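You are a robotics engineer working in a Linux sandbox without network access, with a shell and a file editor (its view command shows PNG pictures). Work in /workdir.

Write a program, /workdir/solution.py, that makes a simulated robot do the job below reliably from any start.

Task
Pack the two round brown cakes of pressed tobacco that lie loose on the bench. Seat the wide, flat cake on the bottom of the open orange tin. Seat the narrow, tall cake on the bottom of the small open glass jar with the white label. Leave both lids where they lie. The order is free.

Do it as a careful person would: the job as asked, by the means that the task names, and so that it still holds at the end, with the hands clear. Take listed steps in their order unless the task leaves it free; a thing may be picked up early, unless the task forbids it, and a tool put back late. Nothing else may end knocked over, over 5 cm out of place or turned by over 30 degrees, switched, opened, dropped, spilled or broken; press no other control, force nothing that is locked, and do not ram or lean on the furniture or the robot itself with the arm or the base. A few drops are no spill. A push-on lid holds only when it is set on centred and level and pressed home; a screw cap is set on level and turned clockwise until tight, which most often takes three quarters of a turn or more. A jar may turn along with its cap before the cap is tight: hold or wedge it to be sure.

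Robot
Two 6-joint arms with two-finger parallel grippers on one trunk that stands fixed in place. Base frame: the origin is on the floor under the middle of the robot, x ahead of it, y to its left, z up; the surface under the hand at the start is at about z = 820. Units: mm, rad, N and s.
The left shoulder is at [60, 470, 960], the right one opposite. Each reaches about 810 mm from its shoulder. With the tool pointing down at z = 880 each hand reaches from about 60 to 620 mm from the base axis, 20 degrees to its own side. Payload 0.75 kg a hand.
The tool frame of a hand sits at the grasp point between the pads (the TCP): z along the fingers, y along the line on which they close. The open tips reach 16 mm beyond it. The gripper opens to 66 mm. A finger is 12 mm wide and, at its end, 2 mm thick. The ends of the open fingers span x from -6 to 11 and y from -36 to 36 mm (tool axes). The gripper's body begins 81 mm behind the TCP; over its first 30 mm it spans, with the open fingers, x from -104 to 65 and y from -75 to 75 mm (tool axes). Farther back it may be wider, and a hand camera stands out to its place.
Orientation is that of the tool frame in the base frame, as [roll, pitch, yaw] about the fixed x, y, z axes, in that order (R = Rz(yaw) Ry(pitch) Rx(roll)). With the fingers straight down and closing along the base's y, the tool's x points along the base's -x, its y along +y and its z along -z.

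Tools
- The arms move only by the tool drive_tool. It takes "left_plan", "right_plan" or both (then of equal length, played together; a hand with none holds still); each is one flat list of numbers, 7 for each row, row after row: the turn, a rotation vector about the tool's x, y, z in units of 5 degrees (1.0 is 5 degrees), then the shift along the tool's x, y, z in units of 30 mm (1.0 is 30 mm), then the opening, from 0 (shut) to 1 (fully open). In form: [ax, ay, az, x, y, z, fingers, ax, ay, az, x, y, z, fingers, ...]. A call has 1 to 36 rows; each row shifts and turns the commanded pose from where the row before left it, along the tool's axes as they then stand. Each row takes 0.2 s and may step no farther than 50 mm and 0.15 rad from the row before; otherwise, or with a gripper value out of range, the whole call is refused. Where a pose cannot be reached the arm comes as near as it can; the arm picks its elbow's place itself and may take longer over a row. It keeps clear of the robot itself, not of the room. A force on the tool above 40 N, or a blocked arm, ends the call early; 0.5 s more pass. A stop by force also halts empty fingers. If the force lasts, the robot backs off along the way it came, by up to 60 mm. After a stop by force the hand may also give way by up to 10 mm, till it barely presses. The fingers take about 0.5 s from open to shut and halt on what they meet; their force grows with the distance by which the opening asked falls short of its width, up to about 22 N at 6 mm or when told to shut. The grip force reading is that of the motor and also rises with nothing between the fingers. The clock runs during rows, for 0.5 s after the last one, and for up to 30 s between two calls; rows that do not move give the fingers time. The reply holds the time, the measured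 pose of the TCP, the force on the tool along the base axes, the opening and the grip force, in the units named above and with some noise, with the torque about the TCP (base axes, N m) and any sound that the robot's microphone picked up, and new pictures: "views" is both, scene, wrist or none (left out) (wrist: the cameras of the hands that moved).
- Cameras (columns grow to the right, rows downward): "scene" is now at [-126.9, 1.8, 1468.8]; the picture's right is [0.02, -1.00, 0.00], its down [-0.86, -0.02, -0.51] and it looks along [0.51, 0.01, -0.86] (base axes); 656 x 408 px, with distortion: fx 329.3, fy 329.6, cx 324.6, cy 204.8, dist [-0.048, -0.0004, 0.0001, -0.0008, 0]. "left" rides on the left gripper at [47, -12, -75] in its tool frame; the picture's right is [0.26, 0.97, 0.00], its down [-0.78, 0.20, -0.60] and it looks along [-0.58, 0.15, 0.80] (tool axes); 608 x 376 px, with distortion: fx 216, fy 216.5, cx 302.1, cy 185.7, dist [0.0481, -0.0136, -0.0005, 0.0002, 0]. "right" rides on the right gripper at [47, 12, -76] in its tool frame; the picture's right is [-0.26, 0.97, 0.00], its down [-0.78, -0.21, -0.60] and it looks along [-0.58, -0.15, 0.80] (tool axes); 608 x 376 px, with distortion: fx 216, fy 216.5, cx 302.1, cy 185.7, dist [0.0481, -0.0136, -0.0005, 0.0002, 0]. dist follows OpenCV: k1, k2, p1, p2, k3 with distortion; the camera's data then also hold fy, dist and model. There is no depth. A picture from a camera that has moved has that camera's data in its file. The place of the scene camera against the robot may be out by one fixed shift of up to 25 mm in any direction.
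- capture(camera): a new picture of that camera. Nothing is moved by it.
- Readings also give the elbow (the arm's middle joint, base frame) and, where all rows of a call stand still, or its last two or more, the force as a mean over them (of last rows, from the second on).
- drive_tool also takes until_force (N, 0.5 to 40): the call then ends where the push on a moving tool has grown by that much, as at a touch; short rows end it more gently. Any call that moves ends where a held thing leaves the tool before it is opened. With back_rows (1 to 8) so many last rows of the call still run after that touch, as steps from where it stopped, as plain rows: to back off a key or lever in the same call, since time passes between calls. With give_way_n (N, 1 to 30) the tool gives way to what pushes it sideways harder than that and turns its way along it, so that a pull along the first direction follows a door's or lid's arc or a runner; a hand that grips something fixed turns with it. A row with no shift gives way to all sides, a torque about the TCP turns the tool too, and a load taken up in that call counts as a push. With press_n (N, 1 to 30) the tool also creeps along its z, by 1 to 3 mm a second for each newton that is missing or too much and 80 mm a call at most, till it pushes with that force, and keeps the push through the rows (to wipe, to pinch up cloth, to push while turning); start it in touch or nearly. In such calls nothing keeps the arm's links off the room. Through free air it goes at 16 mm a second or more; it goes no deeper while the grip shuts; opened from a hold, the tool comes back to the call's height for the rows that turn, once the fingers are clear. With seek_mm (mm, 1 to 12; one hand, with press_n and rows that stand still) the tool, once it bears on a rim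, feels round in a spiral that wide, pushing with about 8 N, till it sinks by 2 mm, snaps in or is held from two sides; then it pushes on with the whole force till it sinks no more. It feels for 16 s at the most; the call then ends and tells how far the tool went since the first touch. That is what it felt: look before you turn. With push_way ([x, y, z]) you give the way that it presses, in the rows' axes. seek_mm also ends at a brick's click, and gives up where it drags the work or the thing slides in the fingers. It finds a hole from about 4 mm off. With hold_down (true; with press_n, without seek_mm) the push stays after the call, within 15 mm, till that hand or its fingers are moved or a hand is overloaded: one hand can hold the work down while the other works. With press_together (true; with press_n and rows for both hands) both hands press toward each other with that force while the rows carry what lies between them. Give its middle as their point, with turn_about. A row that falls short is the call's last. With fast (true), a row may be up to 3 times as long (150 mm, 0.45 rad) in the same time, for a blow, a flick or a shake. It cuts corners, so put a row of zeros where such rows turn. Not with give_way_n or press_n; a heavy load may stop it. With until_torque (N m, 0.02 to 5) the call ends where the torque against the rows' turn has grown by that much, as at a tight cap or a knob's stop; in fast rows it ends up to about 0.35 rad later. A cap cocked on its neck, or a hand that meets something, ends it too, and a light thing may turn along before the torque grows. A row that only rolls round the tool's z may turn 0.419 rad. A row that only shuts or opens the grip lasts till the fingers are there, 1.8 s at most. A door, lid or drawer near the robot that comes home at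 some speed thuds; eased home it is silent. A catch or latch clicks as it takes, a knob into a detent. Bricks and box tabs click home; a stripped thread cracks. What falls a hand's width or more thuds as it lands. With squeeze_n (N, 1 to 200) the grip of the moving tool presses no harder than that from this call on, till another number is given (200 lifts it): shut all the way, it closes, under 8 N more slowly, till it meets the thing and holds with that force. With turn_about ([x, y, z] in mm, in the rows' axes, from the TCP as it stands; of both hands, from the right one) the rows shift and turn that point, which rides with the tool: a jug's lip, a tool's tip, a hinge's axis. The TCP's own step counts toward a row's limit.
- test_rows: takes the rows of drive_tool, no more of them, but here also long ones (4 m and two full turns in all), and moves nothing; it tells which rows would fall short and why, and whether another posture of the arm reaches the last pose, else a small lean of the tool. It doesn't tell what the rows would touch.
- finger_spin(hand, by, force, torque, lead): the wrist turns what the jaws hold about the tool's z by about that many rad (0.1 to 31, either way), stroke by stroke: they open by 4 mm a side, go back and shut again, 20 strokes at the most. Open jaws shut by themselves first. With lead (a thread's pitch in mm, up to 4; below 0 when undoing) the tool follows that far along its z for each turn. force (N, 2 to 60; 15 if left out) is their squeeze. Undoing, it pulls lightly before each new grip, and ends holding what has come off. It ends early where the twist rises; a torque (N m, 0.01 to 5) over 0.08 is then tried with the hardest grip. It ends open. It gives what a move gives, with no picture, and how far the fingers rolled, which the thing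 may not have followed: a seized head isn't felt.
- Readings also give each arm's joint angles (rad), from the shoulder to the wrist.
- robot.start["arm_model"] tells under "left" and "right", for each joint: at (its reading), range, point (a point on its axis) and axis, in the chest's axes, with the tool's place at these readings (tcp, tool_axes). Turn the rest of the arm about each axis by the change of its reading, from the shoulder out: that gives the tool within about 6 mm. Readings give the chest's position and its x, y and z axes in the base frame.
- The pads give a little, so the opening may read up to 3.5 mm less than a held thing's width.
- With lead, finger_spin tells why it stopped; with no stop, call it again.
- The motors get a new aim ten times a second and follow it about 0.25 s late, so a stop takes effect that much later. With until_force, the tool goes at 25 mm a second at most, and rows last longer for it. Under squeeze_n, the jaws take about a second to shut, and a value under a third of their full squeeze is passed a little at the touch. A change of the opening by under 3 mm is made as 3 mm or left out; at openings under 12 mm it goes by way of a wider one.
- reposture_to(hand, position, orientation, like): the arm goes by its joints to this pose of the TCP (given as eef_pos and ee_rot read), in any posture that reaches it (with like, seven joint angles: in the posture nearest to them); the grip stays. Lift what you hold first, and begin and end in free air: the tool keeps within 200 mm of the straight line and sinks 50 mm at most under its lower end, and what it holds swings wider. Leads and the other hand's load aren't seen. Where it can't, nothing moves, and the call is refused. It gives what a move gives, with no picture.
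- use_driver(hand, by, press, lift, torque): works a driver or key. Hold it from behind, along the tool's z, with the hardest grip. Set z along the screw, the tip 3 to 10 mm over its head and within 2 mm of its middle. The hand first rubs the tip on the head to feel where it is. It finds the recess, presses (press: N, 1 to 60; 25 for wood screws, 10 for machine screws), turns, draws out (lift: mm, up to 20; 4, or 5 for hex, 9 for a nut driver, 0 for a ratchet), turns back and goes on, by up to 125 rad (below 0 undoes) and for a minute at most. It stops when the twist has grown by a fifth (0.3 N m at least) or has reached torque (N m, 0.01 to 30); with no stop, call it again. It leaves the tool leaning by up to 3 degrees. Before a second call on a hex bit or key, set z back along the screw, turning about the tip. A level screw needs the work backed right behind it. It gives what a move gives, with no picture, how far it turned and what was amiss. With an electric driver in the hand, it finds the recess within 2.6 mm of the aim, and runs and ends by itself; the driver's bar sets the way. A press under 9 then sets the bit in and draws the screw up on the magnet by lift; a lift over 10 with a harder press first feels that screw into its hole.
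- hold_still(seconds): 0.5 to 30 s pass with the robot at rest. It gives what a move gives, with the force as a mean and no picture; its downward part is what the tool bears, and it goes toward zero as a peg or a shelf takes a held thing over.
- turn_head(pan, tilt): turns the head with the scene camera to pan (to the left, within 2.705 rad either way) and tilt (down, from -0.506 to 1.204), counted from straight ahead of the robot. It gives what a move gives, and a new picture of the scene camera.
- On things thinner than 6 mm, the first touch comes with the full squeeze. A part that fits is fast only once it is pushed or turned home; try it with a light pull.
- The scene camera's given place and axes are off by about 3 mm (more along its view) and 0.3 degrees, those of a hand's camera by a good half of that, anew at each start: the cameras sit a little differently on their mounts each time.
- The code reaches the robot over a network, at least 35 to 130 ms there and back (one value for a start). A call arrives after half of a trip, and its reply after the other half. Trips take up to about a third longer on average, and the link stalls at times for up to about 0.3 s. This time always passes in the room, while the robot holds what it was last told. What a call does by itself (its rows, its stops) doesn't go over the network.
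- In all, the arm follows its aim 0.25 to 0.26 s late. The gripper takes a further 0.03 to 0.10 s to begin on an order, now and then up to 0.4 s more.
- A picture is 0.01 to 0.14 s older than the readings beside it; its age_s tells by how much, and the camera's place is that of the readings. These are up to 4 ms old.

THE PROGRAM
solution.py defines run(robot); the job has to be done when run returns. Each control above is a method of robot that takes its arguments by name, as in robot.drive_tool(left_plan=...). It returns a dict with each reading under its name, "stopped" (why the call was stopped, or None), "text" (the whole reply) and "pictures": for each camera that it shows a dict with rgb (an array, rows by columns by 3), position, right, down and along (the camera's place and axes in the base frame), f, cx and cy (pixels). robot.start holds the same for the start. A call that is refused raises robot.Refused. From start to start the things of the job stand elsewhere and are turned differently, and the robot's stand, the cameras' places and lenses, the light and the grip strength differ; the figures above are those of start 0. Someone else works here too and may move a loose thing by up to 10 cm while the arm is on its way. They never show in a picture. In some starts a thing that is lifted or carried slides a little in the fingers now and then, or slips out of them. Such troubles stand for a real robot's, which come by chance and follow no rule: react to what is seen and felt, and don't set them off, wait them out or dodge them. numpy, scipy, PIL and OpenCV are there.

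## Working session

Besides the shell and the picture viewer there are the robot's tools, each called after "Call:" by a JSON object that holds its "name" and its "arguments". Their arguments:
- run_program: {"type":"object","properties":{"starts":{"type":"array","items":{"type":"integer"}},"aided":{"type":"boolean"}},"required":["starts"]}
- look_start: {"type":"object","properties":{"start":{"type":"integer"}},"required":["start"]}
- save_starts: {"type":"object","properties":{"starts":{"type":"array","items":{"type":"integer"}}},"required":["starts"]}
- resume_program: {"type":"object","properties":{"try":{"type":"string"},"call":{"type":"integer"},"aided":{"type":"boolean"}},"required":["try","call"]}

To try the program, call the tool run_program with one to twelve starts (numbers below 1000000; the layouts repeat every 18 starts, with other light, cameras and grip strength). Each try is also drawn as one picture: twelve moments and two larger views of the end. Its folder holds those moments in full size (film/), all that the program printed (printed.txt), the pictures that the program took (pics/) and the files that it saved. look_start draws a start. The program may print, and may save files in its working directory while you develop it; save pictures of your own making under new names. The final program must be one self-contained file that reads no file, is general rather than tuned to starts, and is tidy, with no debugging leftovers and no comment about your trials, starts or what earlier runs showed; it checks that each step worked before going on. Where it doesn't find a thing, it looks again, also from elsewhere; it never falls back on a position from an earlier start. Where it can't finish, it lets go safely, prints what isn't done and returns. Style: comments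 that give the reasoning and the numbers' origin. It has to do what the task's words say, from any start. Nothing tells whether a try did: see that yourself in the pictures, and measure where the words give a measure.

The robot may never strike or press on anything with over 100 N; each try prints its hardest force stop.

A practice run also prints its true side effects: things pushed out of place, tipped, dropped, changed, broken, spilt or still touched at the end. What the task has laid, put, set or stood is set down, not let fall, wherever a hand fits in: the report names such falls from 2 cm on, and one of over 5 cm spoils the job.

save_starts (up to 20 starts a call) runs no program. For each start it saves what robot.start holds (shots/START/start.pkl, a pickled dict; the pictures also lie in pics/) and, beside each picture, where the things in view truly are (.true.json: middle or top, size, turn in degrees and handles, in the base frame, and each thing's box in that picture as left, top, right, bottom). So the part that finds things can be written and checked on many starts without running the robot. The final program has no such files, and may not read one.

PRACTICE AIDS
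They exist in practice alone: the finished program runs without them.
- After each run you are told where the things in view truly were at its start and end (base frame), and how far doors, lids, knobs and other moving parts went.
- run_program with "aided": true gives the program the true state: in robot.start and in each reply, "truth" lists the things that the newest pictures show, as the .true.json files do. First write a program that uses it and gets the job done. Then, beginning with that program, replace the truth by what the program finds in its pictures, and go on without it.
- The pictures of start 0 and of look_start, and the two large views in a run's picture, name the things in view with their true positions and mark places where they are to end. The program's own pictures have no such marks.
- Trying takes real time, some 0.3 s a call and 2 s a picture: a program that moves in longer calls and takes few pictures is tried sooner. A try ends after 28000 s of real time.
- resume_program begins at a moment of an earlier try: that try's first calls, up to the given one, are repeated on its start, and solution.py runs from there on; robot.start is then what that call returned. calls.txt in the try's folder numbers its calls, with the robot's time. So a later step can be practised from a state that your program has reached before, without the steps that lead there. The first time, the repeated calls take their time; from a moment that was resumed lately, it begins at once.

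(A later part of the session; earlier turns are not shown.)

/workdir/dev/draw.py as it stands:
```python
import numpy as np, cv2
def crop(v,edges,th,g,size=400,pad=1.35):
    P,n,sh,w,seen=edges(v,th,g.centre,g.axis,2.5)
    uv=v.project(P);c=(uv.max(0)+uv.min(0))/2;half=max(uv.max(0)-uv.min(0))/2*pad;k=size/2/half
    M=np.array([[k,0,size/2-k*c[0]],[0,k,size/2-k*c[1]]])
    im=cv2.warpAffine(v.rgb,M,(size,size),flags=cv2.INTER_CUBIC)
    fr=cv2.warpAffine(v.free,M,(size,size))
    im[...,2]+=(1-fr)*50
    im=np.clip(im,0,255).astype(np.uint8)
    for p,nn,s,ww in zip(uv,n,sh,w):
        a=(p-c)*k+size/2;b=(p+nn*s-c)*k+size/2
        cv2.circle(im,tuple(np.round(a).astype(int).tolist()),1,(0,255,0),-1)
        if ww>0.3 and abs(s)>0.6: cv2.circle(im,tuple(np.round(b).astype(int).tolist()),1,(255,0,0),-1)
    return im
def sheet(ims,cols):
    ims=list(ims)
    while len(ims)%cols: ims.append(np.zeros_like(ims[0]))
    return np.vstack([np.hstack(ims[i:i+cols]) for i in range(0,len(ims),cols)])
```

```bash
cd /workdir; cat dev/p2_arm.py
```

```text
TIP = np.array([2.6, 0.0, 16.0])
OPEN = 66.0
DOWN = np.diag([-1.0, 1.0, -1.0])


class Setback(Exception):
    """A step did not work out; the job is taken up again from a fresh look."""


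def about_z(angle):
    return turn(UP * angle)


def tool_axes(heading, lean):
    return about_z(heading) @ turn([0, -lean, 0]) @ DOWN


def level(vector):
    return vector * [1, 1, 0]


def swing(source, target):
    """The least turn that takes one direction into another."""
    return Rotation.align_vectors([target], [source])[0].as_matrix()


class Arm:
    def __init__(self, robot, side):
        self.robot, self.side = robot, side
        model = robot.start["arm_model"][side]
        joints = np.array(model["point"])
        self.shoulder = joints[1] + robot.start["chest position"]
        self.span = length(joints[3] - joints[1]) + length(joints[5] - joints[3])
        self.hand = length(np.array(model["tcp"]) - joints[5])
        self.skew = np.eye(3)
        self.grip = OPEN
        self.read(robot.start)
        self.aim, self.aim_axes = self.position, self.read_axes
        picture = robot.start["pictures"][side]
        self.camera = self.read_axes.T @ (picture["position"] - self.position)
        self.camera_axes = self.read_axes.T @ camera_axes(picture)
        self.tips_found = False

    def read(self, reply):
        self.reply = reply
        self.position = np.array(reply[self.side + "_eef_pos"], float)
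        self.read_axes = Rotation.from_euler("xyz", reply[self.side + "_ee_rot"]).as_matrix()
        self.opening = reply[self.side + "_grip_width"]

    def bearing(self, point):
        return np.arctan2(point[1] - self.shoulder[1], point[0] - self.shoulder[0])

    def skew_at(self, point):
        waist = about_z(self.bearing(point))
        return waist @ self.skew @ waist.T

    @property
    def axes(self):
        return self.skew_at(self.position) @ self.read_axes

    @property
    def tips(self):
        return self.position + self.axes @ TIP

    def could_be_vertical(self, axis):
        return (self.skew_at(self.position).T @ axis)[2] > np.cos(np.radians(9))

    def learn_vertical(self, sighting):
        """Take a standing thing's axis as the vertical; gives the sighting as it is then."""
        fix, waist = swing(sighting.axis, UP), about_z(self.bearing(self.position))
        self.skew = waist.T @ fix @ waist @ self.skew
        return sighting._replace(centre=self.position + fix @ (sighting.centre - self.position), axis=UP)

    def spare_reach(self, position, axes):
        return self.span - length(position - self.hand * axes[:, 2] - self.shoulder)

    def send(self, aim, aim_axes, step, look=False, wait=1, **options):
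        shift = aim - self.aim
        twist = Rotation.from_matrix(self.aim_axes.T @ aim_axes).as_rotvec()
        count = int(np.clip(np.ceil(max(length(shift) / step, length(twist) / 0.12)), 1, 36 - wait))
        plan = []
        for i in range(count):
            axes = self.aim_axes @ turn(twist * i / count)
            plan += [*(twist / count / np.radians(5)), *(axes.T @ shift / count / 30), self.grip / OPEN]
        plan += [0, 0, 0, 0, 0, 0, self.grip / OPEN] * wait
        if look:
            options["views"] = "wrist"
        self.read(self.robot.drive_tool(**{self.side + "_plan": [float(v) for v in plan]}, **options))
        self.aim, self.aim_axes = aim, aim_axes
        if self.reply["stopped"]:
            self.aim, self.aim_axes = self.position, self.read_axes
            raise Setback(f"{self.side} arm stopped: {self.reply['stopped']}")

    def spin(self, position, axes):
        """The hand's turn about the vertical, counted from facing away from the shoulder."""
        return (np.arctan2(-axes[0, 1], axes[1, 1]) - self.bearing(position) + np.pi) % (2 * np.pi) - np.pi

    def travel(self, position, axes, step=30.0, **options):
        roll = self.spin(position, axes) - self.spin(self.aim, self.aim_axes)
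        if abs(roll) > 2:
            half = about_z((roll + self.bearing(position) - self.bearing(self.aim)) / 2)
            self.send((self.aim + position) / 2, half @ self.aim_axes, step, wait=0)
        self.send(position, self.skew_at(position).T @ axes, step, **options)

    def creep(self, position, axes, step=12.0, **options):
        sideways = about_z(self.bearing(position))[:, 1]
        lag = self.aim - self.position
        wanted = (position - self.position) @ sideways
        if abs(wanted) > 0.5:
            play = 0.003 * length(level(position - self.shoulder))
            lag = lag + sideways * (np.sign(wanted) * max(play, np.sign(wanted) * lag @ sideways) - lag @ sideways)
        aim_axes = self.skew_at(position).T @ axes @ self.read_axes.T @ self.aim_axes
        self.send(position + lag, aim_axes, step, **options)

    def rise(self, height, **options):
        """Straight up till the fingertips are at this height."""
        if self.tips[2] < height:
            self.send(self.aim + UP * (height - self.tips[2]), self.aim_axes, 20.0, **options)

    def set_grip(self, opening, **options):
        self.grip = float(np.clip(opening, 0, OPEN))
        self.send(self.aim, self.aim_axes, 1.0, wait=3, **options)

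    def picture(self):
        if self.side not in self.reply.get("pictures", {}):
            self.reply = {**self.reply, "pictures": self.robot.capture(camera=self.side)["pictures"]}
        return self.reply["pictures"][self.side]

    def view(self):
        axes = self.axes
        return View(self.picture(), self.position + axes @ self.camera, axes @ self.camera_axes,
                    [self.position + body @ axes.T for body in finger_bodies(self.opening)])

    def find_fingertips(self):
        view = View(self.picture(), self.camera, self.camera_axes)
        tips = fit(view, finger_edges, self.opening, np.zeros(3), UP, 8.0, 3.0)
        dbg("tips", tips.centre, tips.quality)  # DBG
        if tips.quality > 0.6 and length(tips.centre) < 7:
            self.camera, self.tips_found = self.camera - tips.centre, True
```

```bash
cd /workdir; cat dev/p3_job.py
```

```text
SQUEEZE = 6.0
CARRY = 935.0
HOVER = 120.0
SPARE = 20.0
LEAN_LIMITS = np.radians([-40, 55])
ATTEMPTS = 10
SPHERE = np.vstack([circle(np.zeros(3), axis, 1.0, 16) for axis in np.eye(3)])


class Survey:
    """What the looks at the bench have shown."""

    def __init__(self):
        self.places, self.views = {}, {}

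    def search(self, views, wanted):
        for view in views:
            self.views.setdefault(None, view)
            for vessel in {TIN, JAR} - set(self.places):
                mouth = find_mouth(view, vessel, 3.0)
                if mouth:
                    self.places[vessel] = mouth.centre
            for score, cake, sighting in find_cakes(view, 3.0):
                if score > 0.5 and cake not in self.places and not self.in_vessel(sighting.centre):
                    self.places[cake], self.views[cake] = sighting.centre, view
            dbg("survey", {k.name: v.round().tolist() for k, v in self.places.items()})  # DBG
            if wanted <= set(self.places):
                return True
        return False

    def in_vessel(self, point):
        return any(length(level(point - self.places[v])) < v.body for v in (TIN, JAR) if v in self.places)

    def obstacles(self, cake=None):
        """Points on the highest surface that the picture allows for all things but this cake."""
        view = self.views.get(cake, self.views[None])
        taken = cv2.morphologyEx(1 - cv2.medianBlur(view.wood, 3), cv2.MORPH_CLOSE, np.ones((5, 5)))
        if cake in self.places:
            taken[view.cover(self.places[cake] + 36.0 * SPHERE)] = 0
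        grid = level_grid(AREA, BENCH, 5.0)
        tops, rising = grid.copy(), np.ones(grid.shape[:2], bool)
        for height in np.arange(0, 110, 6):
            rising &= view.sample(1 - taken, view.project(grid + UP * height)) < 0.5
            tops[rising, 2] += 6
        for vessel in {TIN, JAR} & set(self.places):
            under = np.linalg.norm(level(grid - self.places[vessel]), axis=-1) < vessel.body
            tops[under, 2] = vessel.rim + vessel.neck
        return tops[tops[..., 2] > BENCH]


def hand_points(arm, opening):
    """Points on the outside of fingers, body and camera, in the tool frame."""
    fingers = [low + share * (high - low) for body in finger_bodies(opening)
               for low, high in zip(body[:4], body[4:]) for share in np.linspace(0, 1.4, 8)]
    body = [level_grid((-104, 66, -75, 76), z, 21.0).reshape(-1, 3) for z in (-81.0, -120.0, -160.0)]
    return np.vstack([fingers, *body, arm.camera + 22.0 * SPHERE])


def clearance(points, obstacles):
    """Least level distance (up to 25 mm) from the points to anything that reaches their height."""
    points = points[points[:, 2] < obstacles[:, 2].max(initial=0) + 8]
    if len(points) == 0:
        return 25.0
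    low, high = points.min(0) - 25, points.max(0) + 25
    near = obstacles[((obstacles > low) & (obstacles < high))[:, :2].all(1)]
    distance = np.linalg.norm(points[:, None, :2] - near[:, :2], axis=-1)
    return float(distance[near[:, 2] > points[:, None, 2] - 8].min(initial=25.0))


def least_lean(arm, tips):
    """The least outward lean with which the fingertips get to this point, or None."""
    for lean in np.radians(np.arange(0, 37, 3)):
        axes = tool_axes(arm.bearing(tips), lean)
        if arm.spare_reach(tips - axes @ TIP, axes) > SPARE:
            return lean
    return None


def grip_opening(cake):
    return min(2 * cake.radius + 16, OPEN)


def grip_point(cake, sighting):
    axis = sighting.axis
    return sighting.centre + axis * axis[2] * (cake.height / 2 - cake.depth) - UP * 6 * (1 - axis[2] ** 2)


def next_gap(gap, lined_up):
    """Next height over a narrow place, or None when it is time to go in."""
    if gap > 22:
        return max(gap - 25, 15)
    if lined_up:
        return 4 if gap > 8 else None
    return gap - 3 if gap > 5.5 else 35


def upright_lean(direction):
    """The tool's lean at which an axis, given in the tool frame, is vertical."""
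    return (np.arctan2(-direction[0], -direction[2]) + np.pi / 2) % np.pi - np.pi / 2


class Load:
    """A cake in a hand, with its pose in the tool frame."""

    def __init__(self, arm, cake, sighting):
        self.arm, self.cake, self.width = arm, cake, arm.opening
        self.offset = arm.axes.T @ (sighting.centre - arm.position)
        self.direction = arm.axes.T @ sighting.axis

    @property
    def centre(self):
        return self.arm.position + self.arm.axes @ self.offset

    @property
    def axis(self):
        return self.arm.axes @ self.direction

    def is_held(self):
        return abs(self.arm.opening - self.width) < 5

    def find(self, view):
        """The cake between the fingers; it may have slid along them or swung about the pads."""
        if not self.is_held():
            raise Setback(f"the {self.cake.name} has left the fingers")
        arm, best = self.arm, None
        for slide, tilt in product((0, 5, -5, 10, -10), (0, 0.25, -0.25)):
            twist = turn(arm.axes[:, 1] * tilt)
            guess = arm.tips + twist @ (self.centre - arm.tips) - UP * slide
            sighting = fit(view, cake_edges, self.cake, guess, twist @ self.axis, 8.0, 20.0, 0.15)
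            if best is None or sighting.quality > best.quality + 0.1:
                best = sighting
            if best.quality > 0.75:
                break
        dbg("held", arm.axes.T @ (best.centre - arm.position), np.degrees(best.axis[:2]), best.quality, arm.opening)  # DBG
        return best

    def look(self):
        """Take up the cake's pose anew; gives the hand's view with the cake blanked out."""
        arm, view = self.arm, self.arm.view()
        sighting = self.find(view)
        if sighting.quality < 0.55:
            raise Setback(f"the {self.cake.name} is not seen clearly between the fingers")
        self.offset = arm.axes.T @ (sighting.centre - arm.position)
        if length(sighting.axis - self.axis) > np.radians(4):
            self.direction = arm.axes.T @ sighting.axis
        view.hide(cake_corners(self.cake, self.centre, self.axis, 1.0))
        return view

    def axes_for(self, heading):
        return tool_axes(heading, np.clip(upright_lean(self.direction), *LEAN_LIMITS))


class Job:
    def __init__(self, robot):
        self.robot = robot
        self.arms = [Arm(robot, side) for side in ("left", "right")]
        self.load = None
        self.shift = np.zeros(3)
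        self.brought = set()

    def park(self, arm):
        spot = np.array([300.0, np.sign(arm.shoulder[1]) * 300, 1100.0])
        if length(arm.aim - spot) > 1:
            arm.rise(CARRY + 30)
            arm.grip = OPEN
            arm.travel(spot, tool_axes(arm.bearing(spot), 0.0))

    def head_views(self):
        for pan, tilt in ((0.0, 0.9), (0.4, 1.0), (-0.4, 1.0)):
            yield View(self.robot.turn_head(pan=pan, tilt=tilt)["pictures"]["scene"])

    def hand_views(self):
        for arm in self.arms:
            for x, y in ((230, 330), (400, 330), (420, 130), (260, 30)):
                spot = np.array([x, np.sign(arm.shoulder[1]) * y, 1030.0])
                arm.travel(spot, tool_axes(arm.bearing(spot), np.radians(-5)), look=True)
                yield arm.view()
            self.park(arm)

    def take_arm(self, *points):
        """The arm that has the shortest way to the farthest of the points; the other one makes room."""
        arm, other = sorted(self.arms, key=lambda a: max(length(level(p - a.shoulder)) for p in points))
        self.park(other)
        return arm

    def hover(self, arm, cake, guess):
        """Look at the cake from above with the hand's camera."""
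        lean = least_lean(arm, guess + UP * HOVER / 2)
        if lean is None:
            raise Setback(f"the {cake.name} is out of reach")
        axes = tool_axes(arm.bearing(guess), lean)
        arm.grip = OPEN
        arm.travel(guess - axes @ TIP - axes[:, 2] * (HOVER + cake.height / 2), axes, look=True)
        if not arm.tips_found:
            arm.find_fingertips()
        found = find_cakes(arm.view(), 10.0, 0.1, guess[2] - cake.height / 2)
        dbg("hover", [(round(float(o), 2), c.name, s.centre - guess, s.axis) for o, c, s in found[:3]])  # DBG
        for score, kind, sighting in found:
            if kind is cake and score > 0.45 and length(level(sighting.centre - guess)) < 50:
                return self.follow(arm, cake, sighting)
        raise Setback(f"the {cake.name} is no longer where it was")

    def follow(self, arm, cake, last):
        sighting = fit(arm.view(), cake_edges, cake, last.centre, last.axis, 10.0, 20.0, 0.1)
        if sighting.quality < 0.6:
            dbg("lost", sighting)  # DBG
            raise Setback(f"the {cake.name} is no longer where it was")
        return sighting

    def best_grasp(self, arm, cake, sighting, obstacles, options):
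        """Of (cost, tool axes) options, the one within reach that keeps clearest of other things."""
        tips, points = grip_point(cake, sighting), hand_points(arm, grip_opening(cake))
        rated = []
        for cost, axes in options:
            position, spin = tips - axes @ TIP, abs(arm.spin(tips, axes))
            if spin < 2.7 and all(arm.spare_reach(position - axes[:, 2] * back, axes) > SPARE for back in (0, 80)):
                rated.append((clearance(position + points @ axes.T, obstacles) - cost - 4 * spin, axes))
        if not rated:
            raise Setback(f"the {cake.name} is out of reach")
        score, axes = max(rated, key=lambda option: option[0])
        dbg("grasp", round(score), "lean", np.degrees(upright_lean(axes[2])), "spin", np.degrees(arm.spin(tips, axes)))  # DBG
        return axes

    def pick(self, arm, cake, sighting, axes, standing):
        """Close in on the cake along the fingers, looking after each step, and lift it."""
        def pose(back):
            return grip_point(cake, sighting) - axes @ TIP - axes[:, 2] * back, axes

        arm.grip = grip_opening(cake)
        arm.travel(*pose(80), look=True)
        tolerance = (arm.grip / 2 - cake.radius) / 2.5
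        for _ in range(25):
            sighting = self.follow(arm, cake, sighting)
            if standing and arm.tips[2] > sighting.centre[2] + cake.height / 2 + 22:
                sighting = self.follow(arm, cake, arm.learn_vertical(sighting))
            miss = axes.T @ (arm.tips - grip_point(cake, sighting))
            dbg("near", miss, np.degrees(sighting.axis[:2]), sighting.quality)  # DBG
            if miss[2] > -2 and abs(miss[0]) < 4:
                break
            gap = -miss[2] - cake.depth
            gap = next_gap(gap, abs(miss[1]) < tolerance and abs(miss[0]) < 2.5) if gap > -2 else None
            arm.creep(*pose(0 if gap is None else gap + cake.depth), look=True)
            if arm.position[2] - arm.aim[2] > 22:
                raise Setback(f"something is in the fingers' way to the {cake.name}")
        else:
            raise Setback(f"the fingers did not get round the {cake.name}")
        arm.set_grip(0, squeeze_n=SQUEEZE, look=True)
        if abs(arm.opening - 2 * cake.radius) > 4:
            raise Setback(f"the fingers closed to {arm.opening} mm, which is not the {cake.name}")
        self.load = Load(arm, cake, sighting._replace(axis=UP) if standing else sighting)
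        self.load.look()
        arm.rise(CARRY + cake.height, look=True)
        self.load.look()

    def pose_over(self, vessel, mouth, gap):
        """Hand pose with the cake's bottom so far over the lip; higher up it is drawn back along the fingers."""
        load, arm = self.load, self.load.arm
        axes = load.axes_for(arm.bearing(mouth))
        centre = mouth + UP * (vessel.neck + gap + load.cake.height / 2) - level(axes[:, 2]) * max(gap - 15, 0)
        position = centre - axes @ load.offset
        if arm.spare_reach(position, axes) < 4:
            raise Setback(f"the {vessel.name} is out of reach with this hold")
        return position, axes

    def lower_in(self, vessel, mouth):
        """Line the cake up and lower it till the fingertips are just over the lip; None if the mouth is gone."""
        load, arm, cake = self.load, self.load.arm, self.load.cake
        arm.rise(CARRY + cake.height - cake.depth - 10)
        arm.travel(*self.pose_over(vessel, mouth, CARRY - mouth[2] - vessel.neck), step=20.0, look=True)
        inside = False
        for _ in range(40):
            if inside:
                view = arm.view()
                seen = load.find(view)
                caught = seen.quality > 0.6 and (seen.centre[2] - load.centre[2] > 3.5
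                                                 or length(seen.axis - load.axis) > np.radians(8))
                view.hide(cake_corners(cake, load.centre, load.axis, 1.0))
                ring = follow_mouth(view, vessel, mouth)
                mouth = ring if ring is not None and length(ring - mouth) < 4 else mouth
            else:
                caught, mouth = False, follow_mouth(load.look(), vessel, mouth)
                if mouth is None:
                    return None
            gap = load.centre[2] - cake.height / 2 - mouth[2] - vessel.neck
            miss = length(level(load.centre - mouth))
            left = arm.tips[2] - 5 * abs(arm.axes[2, 0]) - (mouth[2] + vessel.neck + 1.5)
            dbg("over", "in" if inside else "", gap, left, (load.centre - mouth)[:2], arm.aim[2] - arm.position[2], caught)  # DBG
            if caught or arm.position[2] - arm.aim[2] > 22 or (inside and gap > -3 and miss > 2 * vessel.play):
                dbg("BACK OUT")  # DBG
                goal, inside = 35, False
            elif inside and left < 1.2:
                return mouth
            elif inside:
                goal = gap - (left if left < 8 else min(left - 5, 14))
            else:
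                goal = next_gap(gap, miss < vessel.play)
                if goal is None:
                    goal, inside = -5, True
            if goal > gap:
                arm.rise(arm.tips[2] + goal - gap + 5, look=True)
            else:
                arm.creep(*self.pose_over(vessel, mouth, goal), step=8.0, look=True)
        raise Setback(f"the {cake.name} does not go into the {vessel.name}")

    def let_go(self):
        load, arm = self.load, self.load.arm
        for _ in range(3):
            arm.set_grip(load.width + 7)
            dbg("released", arm.opening)  # DBG
            if arm.opening > load.width + 5:
                break
            arm.set_grip(0)
            arm.rise(arm.tips[2] + 10)
        self.load = None
        arm.rise(CARRY + 15)

    def put_in(self, vessel, guess):
        """Carry the held cake to the vessel and leave it in there; gives the mouth's place."""
        self.brought.add(self.load.cake)
        for _ in range(3):
            mouth = self.lower_in(vessel, guess)
            if mouth is not None:
                self.let_go()
                return mouth
            print(f"the {vessel.name} is no longer where it was")
            survey = Survey()
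            if not survey.search(self.head_views(), {vessel}):
                break
            guess = survey.places[vessel] + self.shift
        raise Setback(f"the {vessel.name} was not found under the {self.load.cake.name}")

    def look_into(self, arm, cake, vessel, mouth):
        """Look down into the vessel: whether the cake is seated, and its place if it is in or on the mouth."""
        ray = arm.camera + 160 * unit(np.array([-0.25, 0, 1]))
        for spin in np.radians([0, 60, 110, 160]):
            axes = tool_axes(arm.bearing(mouth) + spin * np.sign(arm.shoulder[1]), np.radians(-10))
            position = mouth + UP * vessel.neck - axes @ ray
            if arm.spare_reach(position, axes) > SPARE:
                break
        arm.grip = OPEN
        arm.travel(position, axes, look=True)
        view = arm.view()
        ring = follow_mouth(view, vessel, mouth)
        seat = (mouth if ring is None else ring) - UP * (vessel.rim - BENCH - 4 - cake.height / 2)
        for floor in (BENCH + 4, vessel.rim - 10):
            found = find_cakes(view, 20.0, 0.1, floor)
            dbg("peer", np.degrees(spin), [(round(float(o), 2), c.name, s.centre - seat, s.axis) for o, c, s in found[:2]])  # DBG
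            for score, kind, sighting in found:
                off = sighting.centre - seat
                if kind is cake and score > 0.3 and length(level(off)) < vessel.body - 5:
                    return abs(off[2]) < 15 and abs(sighting.axis[2]) > 0.9, sighting.centre
        return False, None

    def set_down(self, wish):
        """Stand the held cake on a bare part of the bench, as near to the wished place as there is room."""
        load, arm, cake = self.load, self.load.arm, self.load.cake
        arm.rise(CARRY + cake.height)
        survey = Survey()
        survey.search(self.head_views(), set())
        obstacles = survey.obstacles() + self.shift
        points = np.vstack([hand_points(arm, grip_opening(cake)),
                            cake_corners(cake, load.offset, load.direction, 15.0)])
        spins = np.radians([0, 45, -45, 90, -90] if upright_lean(load.direction) < 0.5 else [60, -60, 90, -90])
        spots = level_grid((260, 480, -400, 420), BENCH, 20.0).reshape(-1, 3)
        best = (-1.0, None, None)
        for spot, spin in product(spots[np.argsort(np.linalg.norm(level(spots - wish), axis=1))], spins):
            axes = load.axes_for(arm.bearing(spot) + spin)
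            position = spot + UP * rest_height(cake, axes @ load.direction) - axes @ load.offset
            if arm.spare_reach(position + UP * (CARRY - BENCH), axes) > SPARE:
                best = max(best, (clearance(position + points @ axes.T, obstacles), position, axes), key=lambda b: b[0])
                if best[0] > 20:
                    break
        room, position, axes = best
        dbg("set down", room, position, np.degrees(upright_lean(axes[2])), np.degrees(arm.spin(position, axes)))  # DBG
        arm.travel(position + UP * (CARRY - BENCH + 20), axes, step=20.0)
        arm.travel(position + UP * 35, axes, step=20.0)
        for gap in (15, 4, -2):
            arm.creep(position + UP * gap, axes, step=6.0, look=True)
        arm.set_grip(grip_opening(cake), look=True)
        self.load = None
        arm.travel(arm.aim - axes[:, 2] * 40 + UP * 15, axes, step=15.0, look=True)

    def move_aside(self, arm, cake, sighting, obstacles, wish):
        """Take a cake in whatever pose it is and stand it upright on the bench."""
        if abs(sighting.axis[2]) > 0.94:
            headings = arm.bearing(sighting.centre) + np.radians(np.arange(-90, 91, 15))
        else:
            headings = np.arctan2(sighting.axis[1], sighting.axis[0]) + np.array([0, np.pi])
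        options = []
        for heading, lean in product(headings, np.radians(np.arange(-40, 41, 10))):
            axes = tool_axes(heading, lean)
            needed = upright_lean(axes.T @ sighting.axis)
            options.append((40 * abs(needed - np.clip(needed, *LEAN_LIMITS)) + 10 * abs(lean), axes))
        self.pick(arm, cake, sighting, self.best_grasp(arm, cake, sighting, obstacles, options), standing=False)
        self.set_down(wish)

    def attempt(self, cake, vessel):
        """One go at packing a cake; True once it is seen seated."""
        survey = Survey()
        if not survey.search(self.head_views(), {vessel}) and not survey.search(self.hand_views(), {vessel}):
            raise Setback(f"the {vessel.name} is not to be seen")
        guess = None
        if cake in self.brought:
            mouth = survey.places[vessel] + self.shift
            seated, guess = self.look_into(self.take_arm(mouth), cake, vessel, mouth)
            if seated:
                return True
            if guess is None:
                self.brought.remove(cake)
            elif guess[2] + cake.height / 2 < vessel.rim + vessel.neck + cake.depth:
                raise Setback(f"the {cake.name} is askew in the {vessel.name}, too deep for the fingers")
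        if guess is None:
            if cake not in survey.places:
                self.withdraw()
                if not survey.search(self.head_views(), {cake}) and not survey.search(self.hand_views(), {cake}):
                    raise Setback(f"the {cake.name} is not to be seen")
            guess = survey.places[cake] + self.shift
        arm = self.take_arm(guess, survey.places[vessel])
        if least_lean(arm, guess + UP * HOVER / 2) is None:
            arm = self.take_arm(guess)
        sighting = self.hover(arm, cake, guess)
        standing = arm.could_be_vertical(sighting.axis) and sighting.centre[2] < BENCH + cake.height / 2 + 12
        if standing:
            for _ in range(2):
                sighting = self.follow(arm, cake, arm.learn_vertical(sighting))
            self.shift = self.shift + level(sighting.centre - guess)
        mouth = survey.places[vessel] + self.shift
        obstacles = survey.obstacles(cake) + self.shift
        lean = least_lean(arm, mouth + UP * (vessel.neck + cake.height + 5))
        if not standing or lean is None:
            self.move_aside(arm, cake, sighting, obstacles, mouth if lean is None else sighting.centre)
            return False
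        options = [(50 * more, tool_axes(arm.bearing(sighting.centre) + spin, lean + more))
                   for spin, more in product(np.radians(np.arange(-90, 91, 15)), (0, 0.1, 0.2, 0.4))]
        self.pick(arm, cake, sighting, self.best_grasp(arm, cake, sighting, obstacles, options), standing=True)
        return self.look_into(arm, cake, vessel, self.put_in(vessel, mouth))[0]

    def withdraw(self):
        """Put down what is held and take both hands out of the way."""
        if self.load and self.load.is_held():
            self.set_down(self.load.centre)
        self.load = None
        for arm in self.arms:
            if arm.grip == 0:
                arm.set_grip(arm.opening + 7)
            self.park(arm)

    def pack(self, cake, vessel):
        for _ in range(ATTEMPTS):
            try:
                self.withdraw()
                if self.attempt(cake, vessel):
                    return True
            except (Setback, self.robot.Refused) as setback:
                print(setback)
        return False


def run(robot):
    job = Job(robot)
    for cake, vessel in ((FLAT, TIN), (TALL, JAR)):
        if not job.pack(cake, vessel):
            print(f"Not done: the {cake.name} is not seated in the {vessel.name}.")
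    job.withdraw()
```

```bash
cd /workdir; cat dev/replay.py dev/pics.py dev/show.py; cat runs/008_start8/notes.txt | head -80; cat runs/008_start11/notes.txt | head -120
```

```text
import sys,pickle; sys.path.insert(0,'/workdir/dev')
from sol import *
from draw import crop,sheet
from util import save
np.set_printoptions(suppress=True,precision=2,linewidth=200)
class Fake:
    def __init__(s,L): s.start=L[0][2]
def load(d): return pickle.load(open('/workdir/runs/'+d+'/log.pkl','rb'))
def arm_at(L,i):
    n,k,r=L[i];h='left' if 'left_plan' in k else 'right'
    a=Arm(Fake(L),h);a.read(r);return a
import sys,pickle,numpy as np,cv2
sys.path.insert(0,'/workdir/dev')
from draw import sheet
ims=[]
for arg in sys.argv[1:]:
    d,idx=arg.split(':')
    L=pickle.load(open('/workdir/runs/'+d+'/log.pkl','rb'))
    for i in map(int,idx.split(',')):
        for c,p in L[i][2].get('pictures',{}).items():
            im=cv2.resize(p['rgb'],(608,376)).copy()
            cv2.putText(im,f'{d} {i} {c}',(5,368),0,.5,(0,255,0),1);ims.append(im)
cv2.imwrite('/tmp/b.png',sheet(ims,2)[...,::-1])
import sys,pickle,numpy as np,cv2
sys.path.insert(0,'/workdir/dev')
from draw import sheet
L=pickle.load(open(sys.argv[1]+'/log.pkl','rb'));ims=[]
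idx=[]
for a in sys.argv[2].split(','):
    b=a.split('-'); idx+=range(int(b[0]),int(b[-1])+1)
for i in idx:
    if i>=len(L): break
    n,k,r=L[i]
    h='left' if 'left_plan' in k else 'right' if 'right_plan' in k else None
    if h: print(i,h,r['time_s'],r[h+'_eef_pos'],r[h+'_wrist_force'],r[h+'_grip_width'],r[h+'_gripper_force'],r['stopped'],[l for l in r['text'].split('\n') if not l.startswith(('left','right','chest','head','time'))])
    for c,p in r.get('pictures',{}).items():
        im=p['rgb'][:225,150:450] if c!='scene' and len(sys.argv)<4 else p['rgb']
        im=cv2.resize(im,(400,300) if len(sys.argv)<4 else (600,372),interpolation=cv2.INTER_CUBIC).copy()
        cv2.putText(im,f'{i} {c}',(5,18),0,.6,(0,255,0),2);ims.append(im)
cv2.imwrite('/tmp/b.png',sheet(ims,3 if len(sys.argv)<4 else 2)[...,::-1])
  3 survey {'jar': [393.0, 139.0, 893.0], 'tin': [384.0, -20.0, 902.0], 'flat cake': [288.0, -261.0, 832.0], 'tall cake': [280.0, 74.0, 842.0]}
  4 tips [-0.94 -1.86 -2.78] 0.94
  4 hover [(0.94, 'flat cake', array([-16.19, -12.99,   0.41]), array([0.01, 0.01, 1.  ])), (0.37, 'tall cake', array([ 80.72, 201.38,   5.61]), array([-0.87,  0.49, -0.03]))]
  4 grasp 25 lean 0.00 spin -0.00
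  5 near [ -7.07   3.83 -85.94] [-0.12 -0.11] 1.00
  6 near [ -3.84   0.9  -60.55] [ 0.03 -0.26] 1.00
  7 near [  2.48  -0.32 -35.59] [0.22 0.46] 1.00
  8 near [  5.77   1.52 -21.81] [0.59 0.49] 0.96
  9 near [  0.02   0.66 -19.65] [ 0.26 -0.13] 0.92
 10 near [ -1.86  -0.   -15.52] [-0.31  0.25] 0.85
 11 near [-4.94 -0.37 -3.51] [-1.84 -2.03] 0.80
 12 near [-0.6   0.52  1.04] [-1.15 -1.85] 0.80
 13 held [ 1.96  0.04 15.27] [-2.1   0.45] 0.77 57.70
 14 held [ 1.94  0.16 15.34] [-1.61  1.69] 0.81 57.70
 15 held [ 2.01 -0.03 15.35] [-2.14 -1.6 ] 0.80 57.70
 15 mouth [373.12 -34.45 904.91] [ 1.94 -6.92  2.63] 0.80 0.48
 15 over  32.04 41.88 [-1.17  5.75] -1.96 False
 16 held [ 2.25  0.09 15.68] [-3.27 -2.42] 0.80 57.70
 16 mouth [373.27 -34.56 906.12] [ 0.15 -0.11  1.21] 0.70 0.46
 16 over  9.22 19.36 [0.02 1.65] 2.29 False
 17 held [ 2.27  0.11 15.51] [-2.    1.13] 0.80 57.70
 17 mouth [372.61 -34.45 906.34] [-0.65  0.11  0.23] 0.92 0.41
 17 over  8.55 18.22 [ 0.15 -1.19] -2.33 False
 18 held [ 2.3   0.01 15.36] [-1.99  0.94] 0.79 57.70
 18 mouth [372.94 -34.2  907.04] [0.33 0.25 0.69] 0.90 0.43
 18 over  7.29 16.84 [0.11 0.61] -6.20 False
 19 held [ 2.3   0.19 15.53] [-1.95  1.29] 0.80 57.70
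 19 mouth [372.83 -34.01 907.56] [-0.12  0.19  0.53] 0.88 0.45
 19 over in -5.89 3.60 [-0.28  0.47] -5.84 False
 20 held [ 1.74  0.02 13.26] [6.19 6.21] 0.78 57.70
 20 mouth [372.52 -34.   907.03] [-0.31  0.01 -0.53] 0.88 0.45
 20 over in -11.24 -1.77 [-0.6   0.22] -3.53 True
 20 BACK OUT
 21 held [ 2.35  0.21 15.47] [-2.12  1.92] 0.79 57.70
 21 mouth [372.7  -34.79 902.19] [ 0.19 -0.78 -4.84] 0.84 0.40
 21 over  42.99 52.56 [-1.39 -0.29] -1.79 False
 22 held [ 2.31  0.05 15.48] [-0.62  1.96] 0.80 57.70
 22 mouth [373.03 -34.52 906.39] [0.33 0.26 4.2 ] 0.88 0.43
 22 over  5.43 14.95 [0.61 0.67] 6.64 False
 23 held [ 0.88 -1.43 12.89] [ 6.61 10.59] 0.70 57.70
 23 mouth [372.66 -34.15 907.16] [-0.37  0.37  0.77] 0.72 0.68
 23 over in -16.44 -6.92 [ 0.05 -0.78] 17.37 True
 23 BACK OUT
 24 held [ 2.38  0.27 15.49] [-3.08  0.47] 0.79 57.70
 24 mouth [372.65 -35.01 900.76] [-0.01 -0.86 -6.4 ] 0.76 0.43
 24 over  65.52 75.22 [ 0.27 -0.43] -1.88 False
 25 held [ 2.21  0.02 15.3 ] [-1.45  1.48] 0.80 57.70
 25 mouth [372.87 -34.89 902.7 ] [0.22 0.13 1.94] 0.88 0.45
 25 over  41.59 51.07 [2.1  2.02] -4.74 False
 26 held [ 2.32  0.15 15.43] [-0.36  2.5 ] 0.77 57.70
 26 mouth [372.78 -34.36 905.69] [-0.09  0.52  2.99] 0.90 0.42
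 26 over  -2.99 6.45 [-0.54 -0.61] 11.83 False
 27 held [ 2.21  0.11 15.6 ] [-1.07  1.1 ] 0.72 57.70
 27 mouth [372.6  -34.08 907.11] [-0.17  0.28  1.42] 0.84 0.47
 27 over in -12.26 -2.76 [-1.12 -0.33] 17.72 False
 28 released 64.80
 30 mouth [372.92 -33.86 902.92] [ 0.32  0.22 -4.19] 0.68 0.94
 30 peer 110.00 [(0.15, 'flat cake', array([ -5.26, -19.24,  22.46]), array([-0.01, -0.  ,  1.  ])), (-0.05, 'flat cake', array([ 142.65, -229.22,   17.2 ]), array([0.87, 0.5 , 0.  ]))]
 30 peer 110.00 [(0.41, 'tall cake', array([-5.45, -9.07, 66.68]), array([ 0.43,  0.71, -0.55]))]
 33 survey {'jar': [393.0, 139.0, 893.0], 'tin': [384.0, -21.0, 902.0], 'tall cake': [280.0, 74.0, 842.0]}
 34 mouth [373.04 -33.87 903.05] [ 2.08 -5.95  0.56] 0.73 0.95
 34 peer 110.00 [(0.3, 'flat cake', array([-8.03, -9.73, 47.03]), array([0.27, 0.03, 0.96]))]
 34 peer 110.00 [(0.42, 'tall cake', array([-6.14, -9.01, 66.32]), array([ 0.45,  0.73, -0.52]))]
 36 survey {'jar': [393.0, 139.0, 893.0], 'tin': [384.0, -21.0, 902.0], 'tall cake': [280.0, 74.0, 842.0]}
 37 survey {'jar': [393.0, 139.0, 893.0], 'tin': [384.0, -21.0, 902.0], 'tall cake': [280.0, 74.0, 842.0]}
 38 survey {'jar': [393.0, 139.0, 893.0], 'tin': [384.0, -21.0, 902.0], 'tall cake': [280.0, 74.0, 842.0]}
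 39 survey {'jar': [393.0, 139.0, 893.0], 'tin': [384.0, -21.0, 902.0], 'tall cake': [280.0, 74.0, 842.0]}
 40 survey {'jar': [393.0, 139.0, 893.0], 'tin': [384.0, -21.0, 902.0], 'tall cake': [280.0, 74.0, 842.0]}
 41 survey {'jar': [393.0, 139.0, 893.0], 'tin': [384.0, -21.0, 902.0], 'tall cake': [280.0, 74.0, 842.0]}
 42 survey {'jar': [393.0, 139.0, 893.0], 'tin': [384.0, -21.0, 902.0], 'tall cake': [280.0, 74.0, 842.0]}
 44 survey {'jar': [393.0, 139.0, 893.0], 'tin': [384.0, -21.0, 902.0], 'tall cake': [280.0, 74.0, 842.0]}
 45 survey {'jar': [393.0, 139.0, 893.0], 'tin': [384.0, -21.0, 902.0], 'tall cake': [280.0, 74.0, 842.0]}
 46 survey {'jar': [393.0, 139.0, 893.0], 'tin': [384.0, -21.0, 902.0], 'tall cake': [280.0, 74.0, 842.0]}
 47 survey {'jar': [393.0, 139.0, 893.0], 'tin': [384.0, -21.0, 902.0], 'tall cake': [280.0, 74.0, 842.0]}
 48 PRINT the flat cake is not to be seen
 49 survey {'jar': [393.0, 139.0, 893.0], 'tin': [384.0, -20.0, 903.0], 'tall cake': [280.0, 74.0, 841.0]}
 50 survey {'jar': [393.0, 139.0, 893.0], 'tin': [384.0, -20.0, 903.0], 'tall cake': [280.0, 74.0, 841.0]}
 51 survey {'jar': [393.0, 139.0, 893.0], 'tin': [384.0, -20.0, 903.0], 'tall cake': [280.0, 74.0, 841.0]}
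 52 survey {'jar': [393.0, 139.0, 893.0], 'tin': [384.0, -20.0, 903.0], 'tall cake': [280.0, 74.0, 841.0]}
 53 survey {'jar': [393.0, 139.0, 893.0], 'tin': [384.0, -20.0, 903.0], 'tall cake': [280.0, 74.0, 841.0]}
  3 survey {'jar': [309.0, 26.0, 893.0], 'tin': [338.0, -144.0, 902.0], 'flat cake': [275.0, -319.0, 832.0], 'tall cake': [368.0, 127.0, 842.0]}
  4 tips [ 1.44 -1.32 -4.03] 0.94
  4 hover [(0.95, 'flat cake', array([-9.06,  9.67,  1.39]), array([ 0.  , -0.02,  1.  ]))]
  4 grasp 25 lean 0.00 spin 0.00
  5 near [  1.02   0.8  -84.02] [0.19 0.06] 1.00
  6 near [  0.32  -2.21 -59.08] [-0.07  0.11] 0.95
  7 near [ -1.06   0.72 -36.2 ] [-0.02 -0.13] 0.92
  8 near [ -0.16  -1.05 -26.06] [0.68 0.28] 0.86
  9 near [ -1.19   0.11 -14.67] [0.44 0.36] 0.83
 10 near [0.95 0.55 0.77] [1.74 1.93] 0.84
 11 held [ 1.94  0.13 16.11] [-1.93  1.8 ] 0.88 57.80
 12 PRINT right arm stopped: stopped in row 7 (right hand): the held thing left the tool; the commanded pose is now the measured one
 16 survey {'jar': [309.0, 26.0, 893.0], 'tin': [338.0, -144.0, 902.0], 'flat cake': [263.0, -318.0, 832.0], 'tall cake': [368.0, 127.0, 843.0]}
 17 hover [(0.89, 'flat cake', array([ 2.24, -0.69,  1.05]), array([-0.  , -0.03,  1.  ])), (0.31, 'tall cake', array([ 86.78, 147.67,  16.66]), array([ 0.99, -0.09, -0.14]))]
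 17 grasp 24 lean 0.00 spin -0.00
 18 near [  3.42  -0.92 -85.06] [0.15 0.21] 0.99
 19 near [ -0.18  -0.57 -59.4 ] [-0.16  0.06] 0.98
 20 near [ -1.27   1.07 -34.91] [ 0.04 -0.04] 0.93
 21 near [  0.28  -0.89 -25.39] [0.01 0.56] 0.86
 22 near [ -0.23  -0.95 -15.56] [-0.36  1.  ] 0.85
 23 near [-0.64  1.08 -0.1 ] [-0.19  0.57] 0.82
 24 held [ 2.45  0.13 15.6 ] [-1.08  1.83] 0.85 57.80
 25 held [ 2.   -0.21 18.55] [1.98 0.66] 0.83 57.40
 26 PRINT right arm stopped: stopped in row 11 (right hand): the held thing left the tool; the commanded pose is now the measured one
 30 survey {'jar': [309.0, 26.0, 893.0], 'tin': [338.0, -143.0, 903.0], 'flat cake': [290.0, -276.0, 832.0], 'tall cake': [368.0, 127.0, 842.0]}
 31 mouth [ 335.5  -135.68  902.27] [ 4.41  6.   -0.31] 0.92 0.95
 31 peer 0.00 []
 31 peer 0.00 []
 32 hover [(0.92, 'flat cake', array([1.22, 4.14, 4.15]), array([-0.02, -0.03,  1.  ]))]
 32 grasp 25 lean 0.00 spin 0.00
 33 near [  4.76  -1.3  -87.02] [-0.09 -0.15] 0.97
 34 near [ -2.75   1.23 -63.22] [-0.08 -0.08] 0.99
 35 near [  0.16   0.08 -38.9 ] [-0.03 -0.09] 0.92
 36 near [  2.22   0.89 -26.38] [0.61 2.74] 0.92
 37 near [  0.51  -0.68 -14.85] [2.07 3.38] 0.86
 38 near [-0.2   0.14 -1.03] [2.16 3.21] 0.86
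 39 held [ 3.07 -0.41 17.31] [1.49 1.6 ] 0.81 58.90
 40 PRINT right arm stopped: stopped in row 8 (right hand): the held thing left the tool; the commanded pose is now the measured one
 44 survey {'jar': [309.0, 26.0, 893.0], 'tin': [338.0, -143.0, 903.0], 'flat cake': [309.0, -301.0, 832.0], 'tall cake': [368.0, 127.0, 842.0]}
 45 hover [(0.91, 'flat cake', array([-2.34,  1.44,  3.62]), array([-0.01, -0.01,  1.  ]))]
 45 grasp 25 lean 0.00 spin 0.00
 46 near [ -0.18  -2.09 -86.93] [-0.18  0.02] 0.98
 47 near [  1.59   1.29 -62.5 ] [ 0.05 -0.01] 0.98
 48 near [  2.27  -0.38 -38.06] [-0.07  0.01] 0.94
 49 near [  0.59  -0.11 -26.56] [0.32 0.76] 0.92
 50 near [  1.48   0.37 -15.16] [1.65 0.84] 0.91
 51 near [1.13 0.61 0.37] [2.82 1.02] 0.78
 52 held [ 0.45 -0.41 14.75] [6.45 1.37] 0.88 58.90
 53 held [ 0.2  -0.47 14.66] [8.1  1.74] 0.83 58.50
 54 held [ 1.55 -0.52 13.98] [ 2.44 -0.4 ] 0.83 58.50
 54 mouth [ 331.38 -140.93  907.78] [7.17 1.4  5.26] 0.96 0.29
 54 over  28.76 36.67 [-9.99 -8.07] -1.00 False
 55 held [ 1.58 -0.52 14.1 ] [ 1.78 -0.88] 0.82 58.50
 55 mouth [ 332.22 -139.71  906.98] [ 0.84  1.22 -0.8 ] 0.80 0.48
 55 over  15.53 23.52 [-1.27 -0.51] -0.85 False
 56 held [ 1.73 -0.52 13.83] [ 1.7  -1.39] 0.81 58.50
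 56 mouth [ 332.96 -139.13  906.78] [ 0.74  0.57 -0.2 ] 0.92 0.50
 56 over  9.19 16.84 [2.08 2.33] -5.58 False
 57 held [ 1.56 -0.53 14.12] [ 1.9  -1.24] 0.83 58.50
 57 mouth [ 332.97 -139.53  905.99] [ 0.01 -0.4  -0.79] 0.96 0.47
 57 over  4.61 12.61 [0.39 0.02] -3.48 False
 58 held [ 1.58 -0.49 13.8 ] [2.28 0.31] 0.81 58.50
 58 mouth [ 334.03 -138.32  907.31] [1.06 1.21 1.32] 0.93 0.45
 58 over in -5.62 2.38 [-0.88 -1.37] -4.19 False
 59 held [ 1.54 -0.4  13.97] [1.82 0.42] 0.78 58.50
 59 mouth [ 334.41 -137.98  907.42] [0.38 0.34 0.11] 0.93 0.44
 59 over in -9.13 -1.12 [-0.67 -1.13] -3.17 False
 60 released 66.10
 62 mouth [ 326.89 -141.52  904.75] [-7.52 -3.54 -2.67] 0.89 1.00
 62 peer 0.00 [(0.31, 'flat cake', array([10.69, 12.45, 35.38]), array([-0.05, -0.27,  0.96]))]
 64 survey {'jar': [309.0, 26.0, 893.0], 'tin': [338.0, -143.0, 903.0], 'tall cake': [368.0, 127.0, 842.0]}
 65 mouth [ 327.7  -141.12  903.12] [3.97 0.81 0.07] 0.92 0.99
 65 peer 0.00 []
 65 peer 0.00 [(0.38, 'tall cake', array([ 2.8 ,  1.08, 93.08]), array([-0.1 ,  0.16,  0.98]))]
 67 survey {'jar': [309.0, 26.0, 893.0], 'tin': [338.0, -143.0, 903.0], 'tall cake': [368.0, 127.0, 842.0]}
 68 survey {'jar': [309.0, 26.0, 893.0], 'tin': [338.0, -143.0, 903.0], 'tall cake': [368.0, 127.0, 842.0]}
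 69 survey {'jar': [309.0, 26.0, 893.0], 'tin': [338.0, -143.0, 903.0], 'tall cake': [368.0, 127.0, 842.0]}
 70 survey {'jar': [309.0, 26.0, 893.0], 'tin': [338.0, -143.0, 903.0], 'tall cake': [368.0, 127.0, 842.0]}
 71 survey {'jar': [309.0, 26.0, 893.0], 'tin': [338.0, -143.0, 903.0], 'tall cake': [368.0, 127.0, 842.0]}
 72 survey {'jar': [309.0, 26.0, 893.0], 'tin': [338.0, -143.0, 903.0], 'tall cake': [368.0, 127.0, 842.0]}
 73 survey {'jar': [309.0, 26.0, 893.0], 'tin': [338.0, -143.0, 903.0], 'tall cake': [368.0, 127.0, 842.0]}
 75 survey {'jar': [309.0, 26.0, 893.0], 'tin': [338.0, -143.0, 903.0], 'tall cake': [368.0, 127.0, 842.0]}
 76 survey {'jar': [309.0, 26.0, 893.0], 'tin': [338.0, -143.0, 903.0], 'tall cake': [368.0, 127.0, 842.0]}
 77 survey {'jar': [309.0, 26.0, 893.0], 'tin': [338.0, -143.0, 903.0], 'tall cake': [368.0, 127.0, 842.0]}
 78 survey {'jar': [309.0, 26.0, 893.0], 'tin': [338.0, -143.0, 903.0], 'tall cake': [368.0, 127.0, 842.0]}
 79 PRINT the flat cake is not to be seen
 80 survey {'jar': [310.0, 26.0, 893.0], 'tin': [338.0, -142.0, 903.0], 'tall cake': [368.0, 127.0, 843.0]}
 81 survey {'jar': [310.0, 26.0, 893.0], 'tin': [338.0, -142.0, 903.0], 'tall cake': [368.0, 127.0, 843.0]}
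 82 survey {'jar': [310.0, 26.0, 893.0], 'tin': [338.0, -142.0, 903.0], 'tall cake': [368.0, 127.0, 843.0]}
 83 survey {'jar': [310.0, 26.0, 893.0], 'tin': [338.0, -142.0, 903.0], 'tall cake': [368.0, 127.0, 843.0]}
 84 survey {'jar': [310.0, 26.0, 893.0], 'tin': [338.0, -142.0, 903.0], 'tall cake': [368.0, 127.0, 843.0]}
 85 survey {'jar': [310.0, 26.0, 893.0], 'tin': [338.0, -142.0, 903.0], 'tall cake': [368.0, 127.0, 843.0]}
 86 survey {'jar': [310.0, 26.0, 893.0], 'tin': [338.0, -142.0, 903.0], 'tall cake': [368.0, 127.0, 843.0]}
 87 survey {'jar': [310.0, 26.0, 893.0], 'tin': [338.0, -142.0, 903.0], 'tall cake': [368.0, 127.0, 843.0]}
 89 survey {'jar': [310.0, 26.0, 893.0], 'tin': [338.0, -142.0, 903.0], 'tall cake': [368.0, 127.0, 843.0]}
 90 survey {'jar': [310.0, 26.0, 893.0], 'tin': [338.0, -142.0, 903.0], 'tall cake': [368.0, 127.0, 843.0]}
 91 survey {'jar': [310.0, 26.0, 893.0], 'tin': [338.0, -142.0, 903.0], 'tall cake': [368.0, 127.0, 843.0]}
 92 survey {'jar': [310.0, 26.0, 893.0], 'tin': [338.0, -142.0, 903.0], 'tall cake': [368.0, 127.0, 843.0]}
 93 PRINT the flat cake is not to be seen
 94 survey {'jar': [309.0, 26.0, 893.0], 'tin': [337.0, -142.0, 904.0], 'tall cake': [369.0, 127.0, 842.0]}
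 95 survey {'jar': [309.0, 26.0, 893.0], 'tin': [337.0, -142.0, 904.0], 'tall cake': [369.0, 127.0, 842.0]}
 96 survey {'jar': [309.0, 26.0, 893.0], 'tin': [337.0, -142.0, 904.0], 'tall cake': [369.0, 127.0, 842.0]}
 97 survey {'jar': [309.0, 26.0, 893.0], 'tin': [337.0, -142.0, 904.0], 'tall cake': [369.0, 127.0, 842.0]}
 98 survey {'jar': [309.0, 26.0, 893.0], 'tin': [337.0, -142.0, 904.0], 'tall cake': [369.0, 127.0, 842.0]}
 99 survey {'jar': [309.0, 26.0, 893.0], 'tin': [337.0, -142.0, 904.0], 'tall cake': [369.0, 127.0, 842.0]}
100 survey {'jar': [309.0, 26.0, 893.0], 'tin': [337.0, -142.0, 904.0], 'tall cake': [369.0, 127.0, 842.0]}
101 survey {'jar': [309.0, 26.0, 893.0], 'tin': [337.0, -142.0, 904.0], 'tall cake': [369.0, 127.0, 842.0]}
103 survey {'jar': [309.0, 26.0, 893.0], 'tin': [337.0, -142.0, 904.0], 'tall cake': [369.0, 127.0, 842.0]}
104 survey {'jar': [309.0, 26.0, 893.0], 'tin': [337.0, -142.0, 904.0], 'tall cake': [369.0, 127.0, 842.0]}
105 survey {'jar': [309.0, 26.0, 893.0], 'tin': [337.0, -142.0, 904.0], 'tall cake': [369.0, 127.0, 842.0]}
106 survey {'jar': [309.0, 26.0, 893.0], 'tin': [337.0, -142.0, 904.0], 'tall cake': [369.0, 127.0, 842.0]}
107 PRINT the flat cake is not to be seen
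108 survey {'jar': [310.0, 26.0, 893.0], 'tin': [338.0, -142.0, 904.0], 'tall cake': [368.0, 127.0, 842.0]}
109 survey {'jar': [310.0, 26.0, 893.0], 'tin': [338.0, -142.0, 904.0], 'tall cake': [368.0, 127.0, 842.0]}
110 survey {'jar': [310.0, 26.0, 893.0], 'tin': [338.0, -142.0, 904.0], 'tall cake': [368.0, 127.0, 842.0]}
111 survey {'jar': [310.0, 26.0, 893.0], 'tin': [338.0, -142.0, 904.0], 'tall cake': [368.0, 127.0, 842.0]}
112 survey {'jar': [310.0, 26.0, 893.0], 'tin': [338.0, -142.0, 904.0], 'tall cake': [368.0, 127.0, 842.0]}
113 survey {'jar': [310.0, 26.0, 893.0], 'tin': [338.0, -142.0, 904.0], 'tall cake': [368.0, 127.0, 842.0]}
114 survey {'jar': [310.0, 26.0, 893.0], 'tin': [338.0, -142.0, 904.0], 'tall cake': [368.0, 127.0, 842.0]}
115 survey {'jar': [310.0, 26.0, 893.0], 'tin': [338.0, -142.0, 904.0], 'tall cake': [368.0, 127.0, 842.0]}
```

```bash
cd /workdir; python3 dev/pics.py 008_start8:27,30,34 008_start11:59,62,65
```

```text
(no output)
```

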